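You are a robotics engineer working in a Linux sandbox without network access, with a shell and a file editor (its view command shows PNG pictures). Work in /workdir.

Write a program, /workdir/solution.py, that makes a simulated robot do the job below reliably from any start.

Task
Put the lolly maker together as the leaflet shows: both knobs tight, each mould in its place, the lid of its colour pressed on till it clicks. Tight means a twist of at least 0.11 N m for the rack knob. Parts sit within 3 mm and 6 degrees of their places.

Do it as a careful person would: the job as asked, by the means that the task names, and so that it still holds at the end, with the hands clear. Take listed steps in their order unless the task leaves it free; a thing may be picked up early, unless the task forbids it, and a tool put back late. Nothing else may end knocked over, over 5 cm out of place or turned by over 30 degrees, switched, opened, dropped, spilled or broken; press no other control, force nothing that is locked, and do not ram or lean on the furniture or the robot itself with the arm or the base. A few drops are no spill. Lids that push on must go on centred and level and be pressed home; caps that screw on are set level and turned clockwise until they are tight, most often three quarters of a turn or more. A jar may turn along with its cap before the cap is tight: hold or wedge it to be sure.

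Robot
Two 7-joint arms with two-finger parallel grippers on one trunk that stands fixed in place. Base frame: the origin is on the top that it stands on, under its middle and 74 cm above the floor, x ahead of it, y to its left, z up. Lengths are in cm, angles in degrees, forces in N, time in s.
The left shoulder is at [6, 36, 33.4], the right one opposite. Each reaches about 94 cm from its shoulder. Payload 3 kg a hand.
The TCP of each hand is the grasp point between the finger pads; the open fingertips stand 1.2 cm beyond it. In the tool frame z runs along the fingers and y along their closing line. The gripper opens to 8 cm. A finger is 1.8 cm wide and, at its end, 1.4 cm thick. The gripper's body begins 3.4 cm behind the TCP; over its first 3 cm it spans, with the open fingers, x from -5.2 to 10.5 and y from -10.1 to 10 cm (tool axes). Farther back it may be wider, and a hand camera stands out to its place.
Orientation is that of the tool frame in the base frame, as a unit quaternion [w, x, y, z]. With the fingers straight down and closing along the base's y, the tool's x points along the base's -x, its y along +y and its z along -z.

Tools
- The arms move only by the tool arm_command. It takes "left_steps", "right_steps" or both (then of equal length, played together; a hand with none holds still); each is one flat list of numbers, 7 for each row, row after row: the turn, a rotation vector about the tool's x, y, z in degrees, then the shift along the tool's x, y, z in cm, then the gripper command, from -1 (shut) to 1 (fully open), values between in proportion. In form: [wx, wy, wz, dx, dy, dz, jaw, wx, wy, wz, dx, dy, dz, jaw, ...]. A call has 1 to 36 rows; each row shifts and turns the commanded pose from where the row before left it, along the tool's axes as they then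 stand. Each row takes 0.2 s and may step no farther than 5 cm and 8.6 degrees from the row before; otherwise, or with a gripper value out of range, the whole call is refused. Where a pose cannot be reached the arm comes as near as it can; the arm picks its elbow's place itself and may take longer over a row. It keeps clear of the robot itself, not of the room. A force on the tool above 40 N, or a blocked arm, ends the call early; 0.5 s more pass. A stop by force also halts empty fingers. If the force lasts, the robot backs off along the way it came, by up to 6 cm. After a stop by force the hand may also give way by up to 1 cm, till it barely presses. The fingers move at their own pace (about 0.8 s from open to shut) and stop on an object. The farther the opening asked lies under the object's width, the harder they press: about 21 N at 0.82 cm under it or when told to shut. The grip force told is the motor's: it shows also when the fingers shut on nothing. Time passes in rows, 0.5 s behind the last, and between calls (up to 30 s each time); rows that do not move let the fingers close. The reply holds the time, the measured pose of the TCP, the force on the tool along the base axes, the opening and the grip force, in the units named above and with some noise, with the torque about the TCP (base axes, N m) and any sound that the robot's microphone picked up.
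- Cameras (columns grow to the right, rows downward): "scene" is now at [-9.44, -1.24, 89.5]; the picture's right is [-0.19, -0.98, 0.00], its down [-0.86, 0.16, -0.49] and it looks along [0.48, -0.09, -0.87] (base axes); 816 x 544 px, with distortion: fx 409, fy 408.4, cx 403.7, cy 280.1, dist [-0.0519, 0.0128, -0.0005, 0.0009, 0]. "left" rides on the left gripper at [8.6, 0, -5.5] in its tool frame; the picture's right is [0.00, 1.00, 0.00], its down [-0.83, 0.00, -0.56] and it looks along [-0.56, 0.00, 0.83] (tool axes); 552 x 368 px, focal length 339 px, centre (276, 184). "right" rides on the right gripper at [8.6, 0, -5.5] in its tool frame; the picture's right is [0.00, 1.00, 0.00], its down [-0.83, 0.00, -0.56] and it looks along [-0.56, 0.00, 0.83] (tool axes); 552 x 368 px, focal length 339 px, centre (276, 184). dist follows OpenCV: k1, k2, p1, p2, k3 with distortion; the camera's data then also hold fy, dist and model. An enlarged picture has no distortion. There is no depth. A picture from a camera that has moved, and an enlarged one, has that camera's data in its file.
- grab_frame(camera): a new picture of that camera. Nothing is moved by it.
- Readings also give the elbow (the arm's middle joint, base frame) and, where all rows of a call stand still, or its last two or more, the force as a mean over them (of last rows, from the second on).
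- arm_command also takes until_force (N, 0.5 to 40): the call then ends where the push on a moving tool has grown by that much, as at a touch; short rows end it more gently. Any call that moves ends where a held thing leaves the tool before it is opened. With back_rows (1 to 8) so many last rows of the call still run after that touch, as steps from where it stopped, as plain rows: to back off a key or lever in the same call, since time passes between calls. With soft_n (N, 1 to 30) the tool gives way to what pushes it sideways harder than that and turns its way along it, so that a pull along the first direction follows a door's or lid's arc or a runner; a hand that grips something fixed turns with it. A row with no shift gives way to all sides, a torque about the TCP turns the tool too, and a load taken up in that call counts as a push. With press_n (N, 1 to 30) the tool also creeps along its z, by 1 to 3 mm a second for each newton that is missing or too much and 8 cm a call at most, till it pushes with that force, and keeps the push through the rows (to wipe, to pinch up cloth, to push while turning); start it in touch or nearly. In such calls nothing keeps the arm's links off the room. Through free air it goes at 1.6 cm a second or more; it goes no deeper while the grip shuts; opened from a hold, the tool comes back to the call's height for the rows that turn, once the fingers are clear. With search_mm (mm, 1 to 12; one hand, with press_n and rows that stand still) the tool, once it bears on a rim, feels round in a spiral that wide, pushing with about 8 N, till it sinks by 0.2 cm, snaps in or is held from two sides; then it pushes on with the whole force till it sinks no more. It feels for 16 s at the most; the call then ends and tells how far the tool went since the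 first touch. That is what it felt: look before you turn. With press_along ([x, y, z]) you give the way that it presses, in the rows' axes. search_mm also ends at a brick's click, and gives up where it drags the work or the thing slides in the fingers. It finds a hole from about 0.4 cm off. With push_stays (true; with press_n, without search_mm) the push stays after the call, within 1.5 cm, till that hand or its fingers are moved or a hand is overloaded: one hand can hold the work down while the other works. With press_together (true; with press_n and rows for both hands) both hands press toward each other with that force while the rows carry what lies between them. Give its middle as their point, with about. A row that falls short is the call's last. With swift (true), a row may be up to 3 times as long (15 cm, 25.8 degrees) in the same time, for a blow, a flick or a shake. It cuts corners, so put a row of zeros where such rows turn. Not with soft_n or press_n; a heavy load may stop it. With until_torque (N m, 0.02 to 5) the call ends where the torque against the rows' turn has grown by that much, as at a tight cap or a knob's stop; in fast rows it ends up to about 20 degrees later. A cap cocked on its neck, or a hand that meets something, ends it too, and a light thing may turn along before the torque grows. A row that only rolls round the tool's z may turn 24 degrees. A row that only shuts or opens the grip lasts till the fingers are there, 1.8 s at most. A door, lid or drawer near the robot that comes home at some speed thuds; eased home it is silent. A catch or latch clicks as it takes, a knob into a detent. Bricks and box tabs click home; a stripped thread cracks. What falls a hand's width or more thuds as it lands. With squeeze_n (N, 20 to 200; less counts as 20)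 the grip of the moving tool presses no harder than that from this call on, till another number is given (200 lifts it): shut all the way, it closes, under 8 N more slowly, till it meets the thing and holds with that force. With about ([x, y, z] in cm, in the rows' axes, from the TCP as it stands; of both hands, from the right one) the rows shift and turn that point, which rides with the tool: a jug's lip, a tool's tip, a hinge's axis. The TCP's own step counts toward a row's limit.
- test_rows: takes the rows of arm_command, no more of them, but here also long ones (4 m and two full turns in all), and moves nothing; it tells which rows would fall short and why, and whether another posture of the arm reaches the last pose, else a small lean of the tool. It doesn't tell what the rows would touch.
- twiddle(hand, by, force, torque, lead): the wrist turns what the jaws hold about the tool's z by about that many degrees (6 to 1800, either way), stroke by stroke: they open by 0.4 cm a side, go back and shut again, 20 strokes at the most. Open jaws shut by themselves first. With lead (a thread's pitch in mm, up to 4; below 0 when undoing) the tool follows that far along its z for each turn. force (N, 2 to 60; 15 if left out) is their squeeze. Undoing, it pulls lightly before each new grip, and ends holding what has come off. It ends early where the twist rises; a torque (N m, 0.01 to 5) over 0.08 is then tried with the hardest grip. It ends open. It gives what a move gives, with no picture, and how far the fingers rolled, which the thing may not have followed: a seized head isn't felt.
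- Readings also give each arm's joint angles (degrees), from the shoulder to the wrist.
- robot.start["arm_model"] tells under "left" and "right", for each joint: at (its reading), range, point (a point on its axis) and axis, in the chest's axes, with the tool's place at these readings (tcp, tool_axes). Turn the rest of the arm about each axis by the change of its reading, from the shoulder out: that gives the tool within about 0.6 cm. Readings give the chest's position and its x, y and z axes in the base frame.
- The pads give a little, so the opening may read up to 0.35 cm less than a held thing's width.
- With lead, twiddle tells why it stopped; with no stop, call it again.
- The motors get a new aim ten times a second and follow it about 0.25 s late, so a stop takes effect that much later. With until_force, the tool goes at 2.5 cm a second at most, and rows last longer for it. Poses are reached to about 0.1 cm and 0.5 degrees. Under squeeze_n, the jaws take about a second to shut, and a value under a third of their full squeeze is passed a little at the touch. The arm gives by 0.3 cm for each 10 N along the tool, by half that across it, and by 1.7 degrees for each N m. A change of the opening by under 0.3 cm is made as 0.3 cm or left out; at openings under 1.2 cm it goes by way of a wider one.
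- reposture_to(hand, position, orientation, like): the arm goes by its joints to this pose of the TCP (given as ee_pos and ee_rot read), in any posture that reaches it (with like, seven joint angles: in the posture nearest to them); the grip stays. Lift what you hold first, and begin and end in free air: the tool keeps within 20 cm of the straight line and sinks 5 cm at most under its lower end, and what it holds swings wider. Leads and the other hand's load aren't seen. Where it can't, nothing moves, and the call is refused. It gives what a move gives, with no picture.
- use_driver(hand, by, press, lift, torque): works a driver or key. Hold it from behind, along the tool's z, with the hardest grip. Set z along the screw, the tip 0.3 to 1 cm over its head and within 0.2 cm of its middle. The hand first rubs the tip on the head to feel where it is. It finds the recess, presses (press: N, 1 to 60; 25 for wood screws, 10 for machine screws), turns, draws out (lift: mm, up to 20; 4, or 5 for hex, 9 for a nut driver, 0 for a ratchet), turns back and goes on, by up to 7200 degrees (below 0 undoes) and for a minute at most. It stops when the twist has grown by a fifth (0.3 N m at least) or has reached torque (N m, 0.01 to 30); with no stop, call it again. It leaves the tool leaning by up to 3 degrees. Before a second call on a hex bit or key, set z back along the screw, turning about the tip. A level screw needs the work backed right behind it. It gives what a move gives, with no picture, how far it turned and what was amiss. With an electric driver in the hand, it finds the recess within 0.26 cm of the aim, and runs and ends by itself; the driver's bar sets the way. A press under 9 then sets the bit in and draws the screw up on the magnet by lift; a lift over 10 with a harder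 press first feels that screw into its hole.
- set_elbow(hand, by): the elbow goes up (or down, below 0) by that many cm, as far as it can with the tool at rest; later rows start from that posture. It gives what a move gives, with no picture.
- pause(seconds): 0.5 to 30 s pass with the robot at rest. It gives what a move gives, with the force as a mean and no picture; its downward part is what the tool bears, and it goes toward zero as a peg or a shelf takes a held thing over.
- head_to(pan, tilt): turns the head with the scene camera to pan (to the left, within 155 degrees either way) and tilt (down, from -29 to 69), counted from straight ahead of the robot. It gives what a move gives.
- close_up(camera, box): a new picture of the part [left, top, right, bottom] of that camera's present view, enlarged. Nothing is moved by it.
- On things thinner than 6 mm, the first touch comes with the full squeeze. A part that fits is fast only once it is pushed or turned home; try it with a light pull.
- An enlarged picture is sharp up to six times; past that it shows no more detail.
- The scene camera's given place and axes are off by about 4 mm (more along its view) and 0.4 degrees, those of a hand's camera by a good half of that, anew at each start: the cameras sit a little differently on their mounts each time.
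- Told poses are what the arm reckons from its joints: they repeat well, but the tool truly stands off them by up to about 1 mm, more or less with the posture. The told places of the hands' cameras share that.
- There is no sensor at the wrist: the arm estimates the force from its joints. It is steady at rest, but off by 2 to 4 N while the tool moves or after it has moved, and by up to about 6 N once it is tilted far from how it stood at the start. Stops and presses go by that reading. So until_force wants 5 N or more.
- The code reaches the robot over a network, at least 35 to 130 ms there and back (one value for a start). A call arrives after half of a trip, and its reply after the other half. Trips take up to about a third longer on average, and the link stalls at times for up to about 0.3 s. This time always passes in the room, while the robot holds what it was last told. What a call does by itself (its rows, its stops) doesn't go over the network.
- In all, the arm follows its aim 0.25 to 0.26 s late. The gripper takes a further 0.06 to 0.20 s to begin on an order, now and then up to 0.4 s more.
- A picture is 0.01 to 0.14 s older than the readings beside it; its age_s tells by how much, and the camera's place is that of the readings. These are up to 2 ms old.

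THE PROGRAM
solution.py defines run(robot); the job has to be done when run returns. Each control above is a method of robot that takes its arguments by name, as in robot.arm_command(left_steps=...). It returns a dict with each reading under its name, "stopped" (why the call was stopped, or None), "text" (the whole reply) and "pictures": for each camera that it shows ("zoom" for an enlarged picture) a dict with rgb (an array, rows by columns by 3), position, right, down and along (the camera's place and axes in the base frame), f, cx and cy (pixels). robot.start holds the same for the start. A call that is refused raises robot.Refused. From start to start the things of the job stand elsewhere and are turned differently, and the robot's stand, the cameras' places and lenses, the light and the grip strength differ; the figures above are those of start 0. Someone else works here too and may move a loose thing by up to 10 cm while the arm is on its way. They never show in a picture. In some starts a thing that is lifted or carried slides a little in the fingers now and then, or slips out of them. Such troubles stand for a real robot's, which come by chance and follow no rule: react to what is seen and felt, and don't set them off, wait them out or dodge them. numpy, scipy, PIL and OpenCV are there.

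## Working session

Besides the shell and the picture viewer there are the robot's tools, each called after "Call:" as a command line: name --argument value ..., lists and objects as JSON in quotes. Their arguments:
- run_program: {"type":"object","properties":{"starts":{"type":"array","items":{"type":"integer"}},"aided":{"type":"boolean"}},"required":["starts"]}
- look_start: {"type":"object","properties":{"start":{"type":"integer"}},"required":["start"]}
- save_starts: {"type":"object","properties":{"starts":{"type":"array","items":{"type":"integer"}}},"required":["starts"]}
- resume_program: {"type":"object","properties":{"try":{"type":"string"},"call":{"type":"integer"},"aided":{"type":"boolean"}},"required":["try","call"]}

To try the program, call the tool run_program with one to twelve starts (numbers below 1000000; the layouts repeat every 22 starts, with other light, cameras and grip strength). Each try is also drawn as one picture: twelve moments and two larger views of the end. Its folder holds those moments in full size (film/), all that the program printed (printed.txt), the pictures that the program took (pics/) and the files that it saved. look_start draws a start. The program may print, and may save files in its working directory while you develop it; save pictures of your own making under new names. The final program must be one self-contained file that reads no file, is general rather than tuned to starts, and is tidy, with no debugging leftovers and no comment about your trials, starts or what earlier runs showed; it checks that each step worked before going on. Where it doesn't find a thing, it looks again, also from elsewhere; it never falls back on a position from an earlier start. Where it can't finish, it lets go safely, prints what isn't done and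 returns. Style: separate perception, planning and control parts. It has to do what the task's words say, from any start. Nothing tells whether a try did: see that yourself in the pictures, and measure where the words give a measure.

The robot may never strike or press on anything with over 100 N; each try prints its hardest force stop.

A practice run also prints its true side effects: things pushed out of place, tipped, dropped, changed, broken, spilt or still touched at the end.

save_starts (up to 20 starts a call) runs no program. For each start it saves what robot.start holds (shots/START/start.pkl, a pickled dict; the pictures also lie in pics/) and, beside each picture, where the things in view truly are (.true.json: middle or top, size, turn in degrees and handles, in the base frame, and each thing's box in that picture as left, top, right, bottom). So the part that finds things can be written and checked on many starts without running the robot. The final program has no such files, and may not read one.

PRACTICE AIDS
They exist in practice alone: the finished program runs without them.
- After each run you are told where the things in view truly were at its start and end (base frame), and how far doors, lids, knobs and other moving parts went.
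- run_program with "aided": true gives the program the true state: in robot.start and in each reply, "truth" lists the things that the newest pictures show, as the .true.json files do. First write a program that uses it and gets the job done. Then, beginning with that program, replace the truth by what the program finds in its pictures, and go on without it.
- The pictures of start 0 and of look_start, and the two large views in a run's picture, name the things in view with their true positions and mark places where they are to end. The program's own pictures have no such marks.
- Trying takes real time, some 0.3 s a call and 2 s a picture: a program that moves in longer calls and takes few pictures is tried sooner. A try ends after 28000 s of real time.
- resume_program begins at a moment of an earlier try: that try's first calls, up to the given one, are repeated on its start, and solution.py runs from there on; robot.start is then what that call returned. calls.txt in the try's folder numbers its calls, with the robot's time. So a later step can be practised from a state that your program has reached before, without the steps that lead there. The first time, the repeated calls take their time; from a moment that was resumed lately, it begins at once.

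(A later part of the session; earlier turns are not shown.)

```bash
cd /workdir; wc -l src/*; cat src/45_handler.py
```

```text
   218 src/00_base.py
    65 src/05_things.py
   303 src/10_views.py
   412 src/12_search.py
    37 src/15_world.py
   257 src/20_kin.py
   326 src/25_grips.py
   119 src/30_control.py
    55 src/32_motion.py
    41 src/35_eyes.py
   273 src/40_scout.py
   338 src/45_handler.py
   188 src/50_job.py
  2632 total


# ======================================================================
# The job: handling the things
# ======================================================================

# For each kind: how far over its seat it first meets anything, may be let go, and may be seen to sit afterwards.
ENTRY = {"rack": STUD_TOP - POST_TOP, "knob": STUD_TOP - RACK_TOP, "mould": RACK_TOP - PLATE_TOP, "lid": 0.7}
SLACK = {"rack": 0.35, "knob": 1.1, "mould": 0.25, "lid": 0.45}
HIGHEST = {"rack": 0.6, "knob": 1.5, "mould": 0.45, "lid": 0.9}
NUDGES = [(0, 0, 0), *circle(0.17, 0, 6)[[0, 3, 1, 4, 2, 5]]]
KNOB_WIDTH, KNOB_FLUTE = 2.62, 0.18    # across its corners, and how much less across its flats
STROKE, STROKE_PARTS, MOST_STROKES = 280, 5, 12
TRIAL_LIFT = 3.4    # lifted by this much, a lid's stick is still in its mould and the mould still in the rack


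class Handler:
    """Picks things up, passes them on, puts them in their places, screws and presses."""

    def __init__(self, scout, planner):
        self.scout, self.planner = scout, planner
        self.eyes, self.motion, self.arms, self.world = scout.eyes, scout.motion, scout.arms, scout.world
        self.exits = {}    # for each hand that is down among the things, the shift that takes it out again
        self.grips, self.openings = {}, {}

    def hover(self, reach):
        """Travels to where the straight way to a pose begins, and comes to rest there."""
        self.motion.go(reach.hand, reach.q)
        self.openings[reach.hand] = reach.gap
        if reach.hand in self.world.held:
            self.arms.rest(reach.hand)
        else:
            self.arms.set_gap(reach.hand, reach.gap)

    def advance(self, hand, goal, way, force=7.0):
        """Goes straight in to the goal, or until it is stopped twice at one place; returns how far it stopped short."""
        arms, step, short = self.arms, 0.5, np.inf
        self.exits.setdefault(hand, (way, arms.pose(hand).p @ way))
        while True:
            stopped = arms.move(hand, goal, step, until_force=force)
            self.motion.check_grip(hand)
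            if not stopped:
                arms.settle(hand, goal, 0.08, 0.5)
            step, before, short = 0.25, short, norm(goal.p - arms.pose(hand).p)
            log("  advance", hand, "short", goal.p - arms.pose(hand).p, "force", arms.force(hand))  #DEV
            if not stopped or short < 0.35 or short > before - 0.3:
                return short

    def enter(self, hand, goal, way):
        """Brings an empty hand to the goal."""
        self.exits[hand] = way, self.arms.pose(hand).p @ way
        self.arms.move(hand, goal.shifted(way * min(5.0, (self.arms.pose(hand).p - goal.p) @ way)), 1.5)
        if self.advance(hand, goal, way) > 0.4:
            raise Trouble(f"the {hand} hand is stopped on its way in")

    def withdraw(self, hand):
        if hand in self.exits:
            way, level = self.exits.pop(hand)
            pose = self.arms.pose(hand)
            rise = max(level - pose.p @ way, 0.1)
            rows = self.arms.rows_to(hand, pose.shifted(min(rise, 2.0) * way), 0.5)
            rows += self.arms.rows_to(hand, pose.shifted(rise * way), 1.3, pose.shifted(min(rise, 2.0) * way))
            self.arms.play(hand, rows)
            self.motion.check_grip(hand)

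    def let_go(self, hand, gap):
        self.world.held.pop(hand, None)
        self.arms.set_gap(hand, gap)
        self.withdraw(hand)

    def clear(self, hand):
        """Takes a hand out from among the things; an empty one opens first."""
        self.motion.check_grip(hand)
        if hand in self.exits and hand not in self.world.held:
            self.arms.set_gap(hand, self.openings[hand])
        self.withdraw(hand)

    def close_on(self, hand, width, thing):
        """Shuts the fingers on a thing; a part of the stand that turns out not to be there is forgotten."""
        self.arms.set_gap(hand, 0)
        gap = self.arms.gap(hand)
        log("  closed", hand, "gap", gap, "for", width, "force", self.arms.force(hand))  #DEV
        if gap < width / 2 and thing in self.world.mounted:
            self.world.mounted.remove(thing)
        if not max(width - 0.55, EMPTY) < gap < width + 0.7:
            self.clear(hand)
            raise Trouble(f"the {hand} hand has missed the {thing}")

    def take(self, thing, reach):
        """Closes on a thing where the reach has it, and notes it as held."""
        hand, grip = reach.hand, reach.grip
        self.enter(hand, reach.tool, reach.way)
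        self.close_on(hand, grip.width, thing)
        self.grips[hand] = grip
        self.world.held[hand] = replace(thing, pose=grip.holds, views=())

    def pick(self, thing, reach, seat, shunned):
        """Lifts a loose thing and returns the hand that holds it."""
        for tries_left in (2, 1, 0):
            log("pick", thing, thing.centre, "tilt", thing.pose.tilt, reach.hand, reach.grip.use, reach.grip.lean, reach.grip.width, reach.gap, "cost", reach.cost, reach.q)  #DEV
            self.motion.park(other_hand(reach.hand))
            self.hover(reach)
            site, before = thing.pose.local(reach.tool.p), thing
            thing = self.scout.confirm(before, reach.hand, len(shunned) < 2)
            site = thing.pose(site if thing.kind == "rack" else site * Z) - before.pose(site if thing.kind == "rack" else site * Z)
            turned = norm(rotvec(before.pose.R.T @ thing.pose.R)) if thing.kind == "rack" else angle_between(thing.pose.axis, before.pose.axis)
            if not tries_left or (norm(site) < 0.35 and turned < (1.5 if thing.kind == "rack" else 4)):
                break
            reach = self.planner.pick(thing, seat, shunned)
            if not reach:
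                raise Trouble(f"there is no grip on the {thing}")
        self.take(thing, replace(reach, tool=reach.tool.shifted(site)))
        self.world.loose.remove(thing)
        self.withdraw(reach.hand)
        _TAG[0] = "held"  #DEV
        self.scout.check_held(reach.hand, [self.eyes.look(reach.hand)])
        return reach.hand

    def pass_over(self, giver):
        """Passes a thing to the other hand; False if there is no way to."""
        world, arms, taker = self.world, self.arms, other_hand(giver)
        q = self.planner.meeting(giver)
        if q is None:
            return False
        self.motion.park(taker)
        self.motion.go(giver, q)
        arms.rest(giver)
        _TAG[0] = "pass"  #DEV
        self.scout.check_held(giver, [self.eyes.look(giver)])
        for tries_left in (1, 0):
            reach = self.planner.take_over(giver, arms.joints(giver))
            if not reach:
                return False
            log("pass", arms.pose(giver).p, arms.joints(giver), reach.tool.p, reach.q, reach.cost)  #DEV
            self.hover(reach)
            self.motion.check_grip(giver)
            before = world.in_hand(giver, arms.pose(giver))
            self.scout.check_held(giver, [self.eyes.look(giver), self.eyes.look(taker, before.centre, 18)])
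            thing = world.in_hand(giver, arms.pose(giver))
            if not tries_left or angle_between(thing.pose.axis, before.pose.axis) < 6:
                break
        rot = swing(reach.tool.axis, -thing.pose.axis) @ reach.tool.R
        self.grips[giver] = replace(self.grips[giver], use=MOVE)    # should the other hand miss it, it is put down
        self.take(thing, replace(reach, tool=Pose(thing.pose(reach.grip.tool.p), rot), way=thing.pose.axis))
        tool = arms.pose(giver)
        self.exits[giver] = -tool.axis, 7 - tool.p @ tool.axis
        self.let_go(giver, arms.gap(giver) + 2.4)
        self.withdraw(taker)
        return True

    def set_down(self, hand):
        """Puts a held thing on a free part of the table and returns the place."""
        arms = self.arms
        reach = self.planner.set_down(hand, self.world.held[hand], self.grips[hand].width)
        if not reach:
            raise Trouble(f"there is no room to put the {self.world.held[hand]} down")
        log("set down", hand, reach.tool.p)  #DEV
        self.motion.park(other_hand(hand))
        self.hover(reach)
        self.advance(hand, reach.tool, Z, force=5.0)
        place = self.world.in_hand(hand, arms.pose(hand)).centre
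        self.let_go(hand, reach.gap)
        return place

    def aim(self, hand, seat):
        """Looks, and returns the tool pose that puts the held thing in its seat, turned as it is now."""
        world = self.world
        _TAG[0] = "aim"  #DEV
        view = self.eyes.look(hand)
        self.motion.check_grip(hand)
        self.scout.check_stand(view)
        self.scout.check_held(hand, [view])
        thing, target = world.in_hand(hand, self.arms.pose(hand)), world.stand.pose @ seat
        if thing.kind == "rack":
            target = target @ flat_pose(0, 0, 0, 180 * (thing.pose.R[:, 0] @ target.R[:, 0] < 0))
        else:
            target = Pose(target.p, swing(thing.pose.axis, Z) @ thing.pose.R)
        return tool_for(world.held[hand], target)

    def sight_stand(self, thing, reach, seat):
        """Looks at the stand from where the hand will bring a thing that is going to block its view."""
        placing = self.planner.place(reach.hand, thing.at(reach.grip.holds), seat, reach.grip.width, thing)
        if placing:
            self.motion.park(other_hand(reach.hand))
            self.hover(placing)
            _TAG[0] = "sight"  #DEV
            self.scout.check_stand(self.eyes.look(reach.hand))

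    def place(self, hand, seat):
        """Puts the held thing in its seat and lets go; False if it cannot go there with this grip."""
        world, arms = self.world, self.arms
        for _ in range(3):
            reach = self.planner.place(hand, world.held[hand], seat, self.grips[hand].width)
            if not reach:
                return False
            log("place", hand, reach.tool.p, "tilt", 180 - reach.tool.tilt, reach.gap, "cost", reach.cost, reach.q)  #DEV
            self.motion.park(other_hand(hand))
            self.hover(reach)
            goal = self.aim(hand, seat)
            if norm(goal.p - reach.tool.p) < 0.8 and norm(rotvec(goal.R.T @ reach.tool.R)) < 6:
                break
        self.put_in(hand, seat, goal, reach.gap)
        return True

    def put_in(self, hand, seat, goal, gap):
        """Lowers the held thing into its seat, presses it on if it is a lid, lets go and checks it."""
        thing, clicks = replace(self.world.held[hand], pose=seat), self.arms.clicks
        self.lower(hand, seat, goal)
        if thing.kind == "lid" and not thing.fast:
            self.press(hand, clicks)
        self.let_go(hand, gap)
        thing.fast |= thing.kind in ("rack", "mould") or (thing.kind == "lid" and self.arms.clicks > clicks)
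        if self.scout.check_seated(thing, hand) > HIGHEST[thing.kind]:
            raise Trouble(f"the {thing} sits too high")
        self.world.mounted.append(thing)

    def lower(self, hand, seat, goal):
        """Lowers the held thing into its seat, with a fresh look just over it and small shifts if it sticks.

        A thing that may have caught is never lifted out again, for the stand would come with it.
        """
        arms, kind = self.arms, self.world.held[hand].kind
        over = (ENTRY[kind] + 0.7) * Z
        self.exits.setdefault(hand, (Z, arms.pose(hand).p[2]))
        arms.move(hand, Pose((*goal.p[:2], arms.pose(hand).p[2]), goal.R), 1.0)
        if self.advance(hand, goal.shifted(over), Z) > 0.5:
            raise Trouble(f"the {kind} meets something over its place")
        goal, start = self.aim(hand, seat), over
        for nudge in NUDGES:
            arms.settle(hand, goal.shifted(start + nudge))
            height = self.sink(hand, goal.shifted(nudge), SLACK[kind])
            if height < SLACK[kind]:
                return
            start = (height + 0.35) * Z
        if kind != "knob" and height > ENTRY[kind] - 0.3:
            raise Trouble(f"the {kind} does not go into its place")

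    def sink(self, hand, goal, slack):
        """Goes down to the goal, or until the held thing bears on something twice at one height; returns that height."""
        arms, heights = self.arms, [np.inf]
        while len(heights) < 5:
            pose = arms.pose(hand)
            near = Pose((*goal.p[:2], min(goal.p[2] + slack + 0.3, pose.p[2] - 0.05)), goal.R)
            rows = arms.rows_to(hand, near, 0.35) + arms.rows_to(hand, goal.shifted(-0.1 * Z), 0.12, near)
            arms.play(hand, rows, until_force=5.5)
            self.motion.check_grip(hand)
            heights.append(arms.pose(hand).p[2] - goal.p[2])
            log("  sunk", arms.pose(hand).p - goal.p, "force", arms.force(hand))  #DEV
            if heights[-1] < slack or heights[-1] > heights[-2] - 0.15:
                break
        return heights[-1]

    def press(self, hand, clicks):
        """Presses down, ever harder until there has been a click."""
        arms = self.arms
        for force in (12, 20, 30):
            arms.play(hand, arms.still_rows(hand, 6), press_n=force, press_along=(-arms.pose(hand).R[2]).tolist())
            log("  press", force, arms.pose(hand).p, arms.force(hand))  #DEV
            if arms.clicks > clicks:
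                break

    def reseat(self, lid):
        """Lifts a lid that has not clicked a little way: either its mould comes along, or it is pressed on afresh."""
        world, arms = self.world, self.arms
        at, seat = lid.pose((0, 0, 2.2)), lid.pose
        reach = cheapest(self.planner.at_stand(hand, at, range(0, 360, 15), 3.4) for hand in HANDS)
        if not reach:
            raise Trouble(f"there is no way to the {lid}")
        hand = reach.hand
        self.motion.park(other_hand(hand))
        self.grasp_stand(reach, at, 1.45, lid)
        world.mounted.remove(lid)
        world.held[hand] = lid.at(arms.pose(hand).inverse() @ world.stand.pose @ seat)
        self.grips[hand] = Grip(PLACE, world.held[hand].pose.inverse(), 1.45, reach.gap, 0.0)
        arms.move(hand, arms.pose(hand).shifted(TRIAL_LIFT * Z), 0.5)
        goal = self.aim(hand, seat)
        world.held[hand].fast = self.scout.is_lifted(world.seated("mould", seat.shifted(-MOULD_HEIGHT * Z)), hand)
        self.put_in(hand, seat, goal, reach.gap)
        if not world.seated("lid", seat).fast:
            raise Trouble(f"the {lid} does not click")

    def grasp_stand(self, reach, at, width, thing):
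        """Closes a hand on a part of the stand."""
        self.hover(reach)
        _TAG[0] = "grasp"  #DEV
        self.scout.check_stand(self.eyes.look(reach.hand))
        self.enter(reach.hand, Pose(self.world.stand.pose(at), reach.tool.R), Z)
        self.close_on(reach.hand, width, thing)

    def screw(self, knob):
        """Screws a knob down until it is tight, while the other hand holds the stand by the far end."""
        world, arms = self.world, self.arms
        at = knob.pose((0, 0, FINGERTIP + 0.65))    # the turning fingers have to stay well over the rack
        far = vec(-knob.pose.p[0], 0, POST_TOP + 0.55)
        hold = self.planner.to_hold(far, at)
        if not hold:
            raise Trouble("the stand cannot be held")
        holder, hand = hold.hand, other_hand(hold.hand)
        self.motion.park(hand)
        self.grasp_stand(hold, far, KNOB_WIDTH, world.stand)
        reach = self.planner.to_knob(hand, at, arms.joints(holder))
        if not reach:
            self.motion.barred[holder].append(hold.q)
            raise Trouble("there is no way to the knob")
        log("screw", hand, reach.q, hold.q)  #DEV
        self.grasp_stand(reach, at, KNOB_WIDTH, knob)
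        tight = self.wind_down(hand, knob)
        self.let_go(hand, reach.gap)
        knob.fast = abs(self.scout.check_seated(knob, hand)) < 0.3 and tight
        self.let_go(holder, hold.gap)
        if not knob.fast:
            raise Trouble("the knob is not down and tight")

    def wind_down(self, hand, knob):
        """Turns the gripped knob, stroke by stroke, until it stands still in the turning fingers; False if it never does.

        The wrist feels twist too coarsely to tell when it is tight. But when the knob's corners
        prise the shut fingers apart, the twist on it is well over what is asked for.
        """
        arms, middle, prised = self.arms, self.arms.pose(hand).p, 0
        for _ in range(MOST_STROKES):
            arms.set_gap(hand, KNOB_WIDTH + 1.3)
            arms.roll(hand, -arms.rolled(hand) - STROKE / 2)
            tool = arms.pose(hand)
            arms.settle(hand, Pose(middle, swing(tool.axis, -Z) @ tool.R), 0.08, 0.6)
            self.close_on(hand, KNOB_WIDTH, knob)
            least = arms.gap(hand)
            for _ in range(STROKE_PARTS):
                stopped = arms.roll(hand, STROKE / STROKE_PARTS)
                log("    rolled", arms.gap(hand), arms.pose(hand).p - middle, arms.force(hand), arms.force(other_hand(hand)), arms.reply[hand + "_torque"][2], arms.joints(hand).round())  #DEV
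                if arms.gap(hand) > least + KNOB_FLUTE / 2:
                    prised, least = prised + 1, np.inf
                least = min(least, arms.gap(hand))
                if prised == 2:
                    return True
                if stopped:
                    break
        return False
```

```bash
cd /workdir; cat src/30_control.py src/50_job.py
```

```text
# ======================================================================
# Control
# ======================================================================

def other_hand(hand):
    return HANDS[1 - HANDS.index(hand)]


class Arms:
    """Moves the two arms and keeps their latest readings."""

    def __init__(self, robot):
        self.robot, self.reply = robot, robot.start
        chest = vec(*robot.start["chest position"])
        self.chains = {hand: Chain(robot.start["arm_model"][hand], chest) for hand in HANDS}
        self.clicks = 0
        self.jaw = {hand: min(self.gap(hand) / 4 - 1, 1.0) for hand in HANDS}

    def pose(self, hand):
        w, x, y, z = self.reply[f"{hand}_ee_rot"]
        return Pose(self.reply[f"{hand}_ee_pos"], Rotation.from_quat((x, y, z, w)).as_matrix())

    def joints(self, hand):
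        return vec(*self.reply[f"{hand}_joint angles"])

    def gap(self, hand):
        return self.reply[f"{hand}_finger_gap"]

    def force(self, hand):
        return vec(*self.reply[f"{hand}_contact_force"])

    def call(self, name, **arguments):
        """Runs one control and returns why it stopped early, if it did."""
        try:
            reply = getattr(self.robot, name)(**arguments)
        except self.robot.Refused as refusal:
            raise Trouble(f"{name} was refused: {refusal}") from None
        self.reply = reply
        self.clicks += any(sound in str(reply.get("heard")) for sound in ("snap", "click"))
        _T[0] = reply["t"]; _extra = {k: v for k, v in reply.items() if k not in self.robot.start and not any(w in k for w in ("joints allow", "truth", "mean", "stopped", "stops so far"))}  #DEV
        if reply["stopped"] or _extra: log("   ", name, "STOP" if reply["stopped"] else "", (reply["stopped"] or "").split(";")[0], _extra or "")  #DEV
        return reply["stopped"]

    def rows_to(self, hand, goal, step, start=None, turn_step=6.0):
        """Rows along the straight line from the start, or the present pose, to the goal."""
        start = start or self.pose(hand)
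        whole_turn, whole_shift = rotvec(start.R.T @ goal.R), goal.p - start.p
        count = int(max(1, np.ceil(norm(whole_shift) / step), np.ceil(norm(whole_turn) / turn_step)))
        return [[*(whole_turn / count), *(whole_shift / count @ start.R @ turn(whole_turn, k / count)), self.jaw[hand]]
                for k in range(count)]

    def would_meet_itself(self, hand, goal):
        """Asks the robot whether the arm's own links bar it from a tool pose, in whatever posture."""
        steps = [float(value) for row in self.rows_to(hand, goal, 100, turn_step=100) for value in row]
        text = self.robot.test_rows(**{f"{hand}_steps": steps})["text"]
        log("    test", hand, goal.p, goal.axis, text[27:230])  #DEV
        return "no clear posture" in text and "other arm" not in text

    def still_rows(self, hand, count):
        return [[0, 0, 0, 0, 0, 0, self.jaw[hand]]] * count

    def rest(self, hand):
        return self.play(hand, self.still_rows(hand, 1))

    def play(self, hand, rows, **options):
        for first in range(0, len(rows), 36):
            steps = [float(value) for row in rows[first:first + 36] for value in row]
            stopped = self.call("arm_command", **{f"{hand}_steps": steps}, **options)
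            if stopped:
                return stopped
        return None

    def move(self, hand, goal, step=2.0, **options):
        return self.play(hand, self.rows_to(hand, goal, step), **options)

    def rolled(self, hand):
        """How far the wrist has rolled, about the tool's z, from the middle of its range."""
        chain = self.chains[hand]
        return (self.joints(hand) - (chain.low + chain.high) / 2)[6] * np.sign(chain.axes[6] @ chain.tool.axis)

    def roll(self, hand, degrees):
        count = int(abs(degrees) / 23) + 1
        return self.play(hand, [[0, 0, degrees / count, 0, 0, 0, self.jaw[hand]]] * count)

    def trace(self, hand, poses, step=2.0):
        legs = itertools.pairwise([self.pose(hand), *poses])
        return self.play(hand, [row for start, goal in legs for row in self.rows_to(hand, goal, step, start)])

    def settle(self, hand, goal, within=0.04, degrees=0.2):
        """Trims the pose with small moves until it is the goal."""
        for _ in range(4):
            pose = self.pose(hand)
            if norm(goal.p - pose.p) < within and norm(rotvec(pose.R.T @ goal.R)) < degrees:
                break
            self.play(hand, self.rows_to(hand, goal, 1.0) + self.still_rows(hand, 1))

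    def set_gap(self, hand, gap):
        self.jaw[hand] = float(np.clip(gap / 4 - 1, -1, 1))
        self.rest(hand)

    def take_posture(self, hand, q):
        """Goes by the joints, in pieces short enough to keep to the straight way between two postures."""
        chain, start = self.chains[hand], self.joints(hand)
        pieces = int(np.max(np.abs(q - start) / (35, 30, 45, 35, 60, 45, 120))) + 1
        for before, via in itertools.pairwise(np.linspace(start, q, pieces + 1)):
            pose = chain.pose(via)
            x, y, z, w = Rotation.from_matrix(pose.R).as_quat().tolist()
            try:
                stopped = self.call("reposture_to", hand=hand, position=pose.p.tolist(), orientation=[w, x, y, z],
                                    like=via.tolist())
            except Trouble:
                log("    reposture refused", self.joints(hand), via, str(__import__("sys").exc_info()[1])[-110:])  #DEV
                stopped = self.trace(hand, [chain.pose(step) for step in np.linspace(before, via, 4)[1:]])
            if np.abs(self.joints(hand) - via).max() > 15: log("    posture differs", via, self.joints(hand))  #DEV
            if stopped:
                return stopped
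        return None


# ======================================================================
# The job: the leaflet's steps
# ======================================================================

@dataclass(eq=False)
class Step:
    kind: str
    colour: str
    seat: Pose      # in the stand's frame
    name: str
    failures: int = 0
    shunned: list = field(default_factory=list)    # the tool poses of grips that came to nothing

    def takes(self, thing):
        return (thing.kind, thing.colour) == (self.kind, self.colour)


def leaflet_steps(plan):
    places = [f"{row} {column}" for row in ("back", "front") for column in ("left", "middle", "right")]
    steps = [Step("rack", "blue", Pose((0, 0, POST_TOP)), "the rack")]
    steps += [Step("knob", "blue", Pose((*stud, RACK_TOP)), f"the {side} knob") for stud, side in zip(STUDS, ("left", "right"))]
    for kind, z in (("mould", PLATE_TOP), ("lid", PLATE_TOP + MOULD_HEIGHT)):
        steps += [Step(kind, colour, Pose((*seat, z)), f"the {colour} {kind} at the {place}")
                  for colour, seat, place in zip(plan, SEATS, places)]
    return steps


class Job:
    PATIENCE = 10    # failures allowed in one step

    def __init__(self, robot):
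        self.arms, self.world = Arms(robot), World()
        self.motion = Motion(self.arms, self.world)
        self.scout, self.planner = Scout(Eyes(self.arms), self.motion), Planner(self.motion)
        self.handler = Handler(self.scout, self.planner)
        self.steps, self.doubtful = [], None

    def left_to_do(self):
        seated = [self.world.seated(step.kind, step.seat) for step in self.steps]
        return [step for step, thing in zip(self.steps, seated) if not (thing and thing.fast)]

    def run(self):
        self.scout.get_bearings()
        self.steps = leaflet_steps(self.scout.plan)
        self.survey()
        for _ in range(3):
            if not self.work_through():
                return
            _TAG[0] = "audit"  #DEV
            self.survey([self.world.stand.centre + 5 * Z])
            log("AUDIT", [step.name for step in self.left_to_do()])  #DEV

    def work_through(self):
        """Does the steps that are left, in their order; False if there are none, or if one keeps failing."""
        if not self.left_to_do():
            return False
        while self.left_to_do():
            step = self.left_to_do()[0]
            log("STEP", step.name)  #DEV
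            try:
                self.work_on(step)
            except MISHAPS as trouble:
                print(f"Trouble with {step.name}: {trouble}.")
                log("TROUBLE", trouble, "" if isinstance(trouble, Trouble) else __import__("traceback").format_exc())  #DEV
                step.failures += 1
                if step.failures > self.PATIENCE:
                    return False
                self.recover(step)
        return True

    def work_on(self, step):
        """Takes one step a stage further."""
        world, handler = self.world, self.handler
        seated, self.motion.leeway = world.seated(step.kind, step.seat), 0.0
        if world.held:
            self.deliver(step, next(iter(world.held)))
        elif seated:
            self.doubtful = world.on_stand(seated).centre
            (handler.screw if step.kind == "knob" else handler.reseat)(seated)
        else:
            self.fetch(step)

    def picks(self, step, things):
        """The ways to pick up a part for a step, or else something that is in the way: (thing, reach, seat)."""
        world, planner = self.world, self.planner

        def ways_to(candidates, seat):
            reaches = [(thing, planner.pick(thing, seat, step.shunned), seat) for thing in candidates]
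            return [choice for choice in reaches if choice[1]]

        strays = ways_to([thing for thing in world.loose if world.is_on_stand(thing) and thing not in things], None)
        direct = strays or ways_to(things, step.seat)
        cost = min((reach.cost for _, reach, _ in direct), default=np.inf)
        if strays or cost < AWKWARD:
            return direct
        return ways_to([other for thing in things for other in planner.in_the_way(thing, cost - 1.5)], None) or direct

    def fetch(self, step):
        """Makes the easiest of the picks for a step."""
        world = self.world
        things = [thing for thing in world.loose if step.takes(thing)]
        self.doubtful = things[0].centre if things else None
        for self.motion.leeway in (0.0, 1.2, 2.4, 3.6):
            choices = self.picks(step, things)
            if choices:
                break
        else:
            raise Trouble(f"there is no grip on any {step.kind} for it" if things else f"no {step.kind} for it is to be found")
        thing, reach, seat = min(choices, key=lambda choice: choice[1].cost - 30 * world.is_on_stand(choice[0]))
        if thing.kind == "rack" and seat:
            self.doubtful = world.stand.centre
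            self.handler.sight_stand(thing, reach, seat)
        self.doubtful = thing.centre
        try:
            hand = self.handler.pick(thing, reach, seat, step.shunned)
        except Trouble:
            step.shunned.append(reach.tool)
            raise
        self.doubtful = None
        if seat is None:
            self.put_aside(step, hand)

    def deliver(self, step, hand):
        """Brings a held thing to its place, by way of the other hand or of the table if its grip asks for that."""
        handler, held = self.handler, self.world.held[hand]
        use = handler.grips[hand].use if step.takes(held) else MOVE
        self.doubtful = self.world.stand.pose(step.seat.p)
        if not ((use == PLACE and handler.place(hand, step.seat)) or (use == PASS and handler.pass_over(hand))):
            self.put_aside(step, hand)

    def put_aside(self, step, hand):
        step.failures += 1
        self.survey([self.handler.set_down(hand)])
        if step.failures > self.PATIENCE:
            raise Trouble("the parts have been moved about too often")

    def clear_hands(self):
        for hand in HANDS:
            try:
                self.handler.clear(hand)
            except Trouble as trouble:
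                print(f"While clearing the hands: {trouble}.")

    def survey(self, doubtful=(), thorough=False):
        """Looks round, and notes any loose part that turns out to sit in its place."""
        world = self.world
        self.scout.survey(doubtful, thorough)
        for step, thing in itertools.product(self.steps, list(world.loose)):
            off = (world.stand.pose @ step.seat).local(thing.pose.p)
            if (step.takes(thing) and not world.seated(step.kind, step.seat) and thing.pose.tilt < 8
                    and norm(off[:2]) < 0.4 and abs(off[2]) < SLACK[step.kind] + 0.15):
                world.loose.remove(thing)
                world.mounted.append(Thing(step.kind, step.colour, step.seat, fast=step.kind in ("rack", "mould")))

    def recover(self, step):
        self.clear_hands()
        lost = not any(map(step.takes, [*self.world.loose, *self.world.held.values()])) and step.failures > 1
        try:
            self.survey([] if self.doubtful is None else [self.doubtful], lost)
        except MISHAPS as trouble:
            print(f"While looking round: {trouble}.")
            log("TROUBLE looking", trouble, "" if isinstance(trouble, Trouble) else __import__("traceback").format_exc())  #DEV

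    def finish(self):
        """Puts down whatever is still held and takes the hands well clear."""
        self.clear_hands()
        for hand in HANDS:
            try:
                if hand in self.world.held:
                    self.handler.set_down(hand)
                self.motion.park(hand)
            except Trouble as trouble:
                print(f"While finishing: {trouble}.")


def run(robot):
    job = Job(robot)
    _begin(robot, job)  #DEV
    try:
        job.run()
    except MISHAPS as trouble:
        print(f"Giving up: {trouble}.")
        log("GIVING UP", __import__("traceback").format_exc())  #DEV
    job.finish()
    left = [step.name for step in job.left_to_do()] if job.steps else ["the whole job"]
    print(f"Not done: {', '.join(left)}." if left else "The lolly maker is put together.")
```

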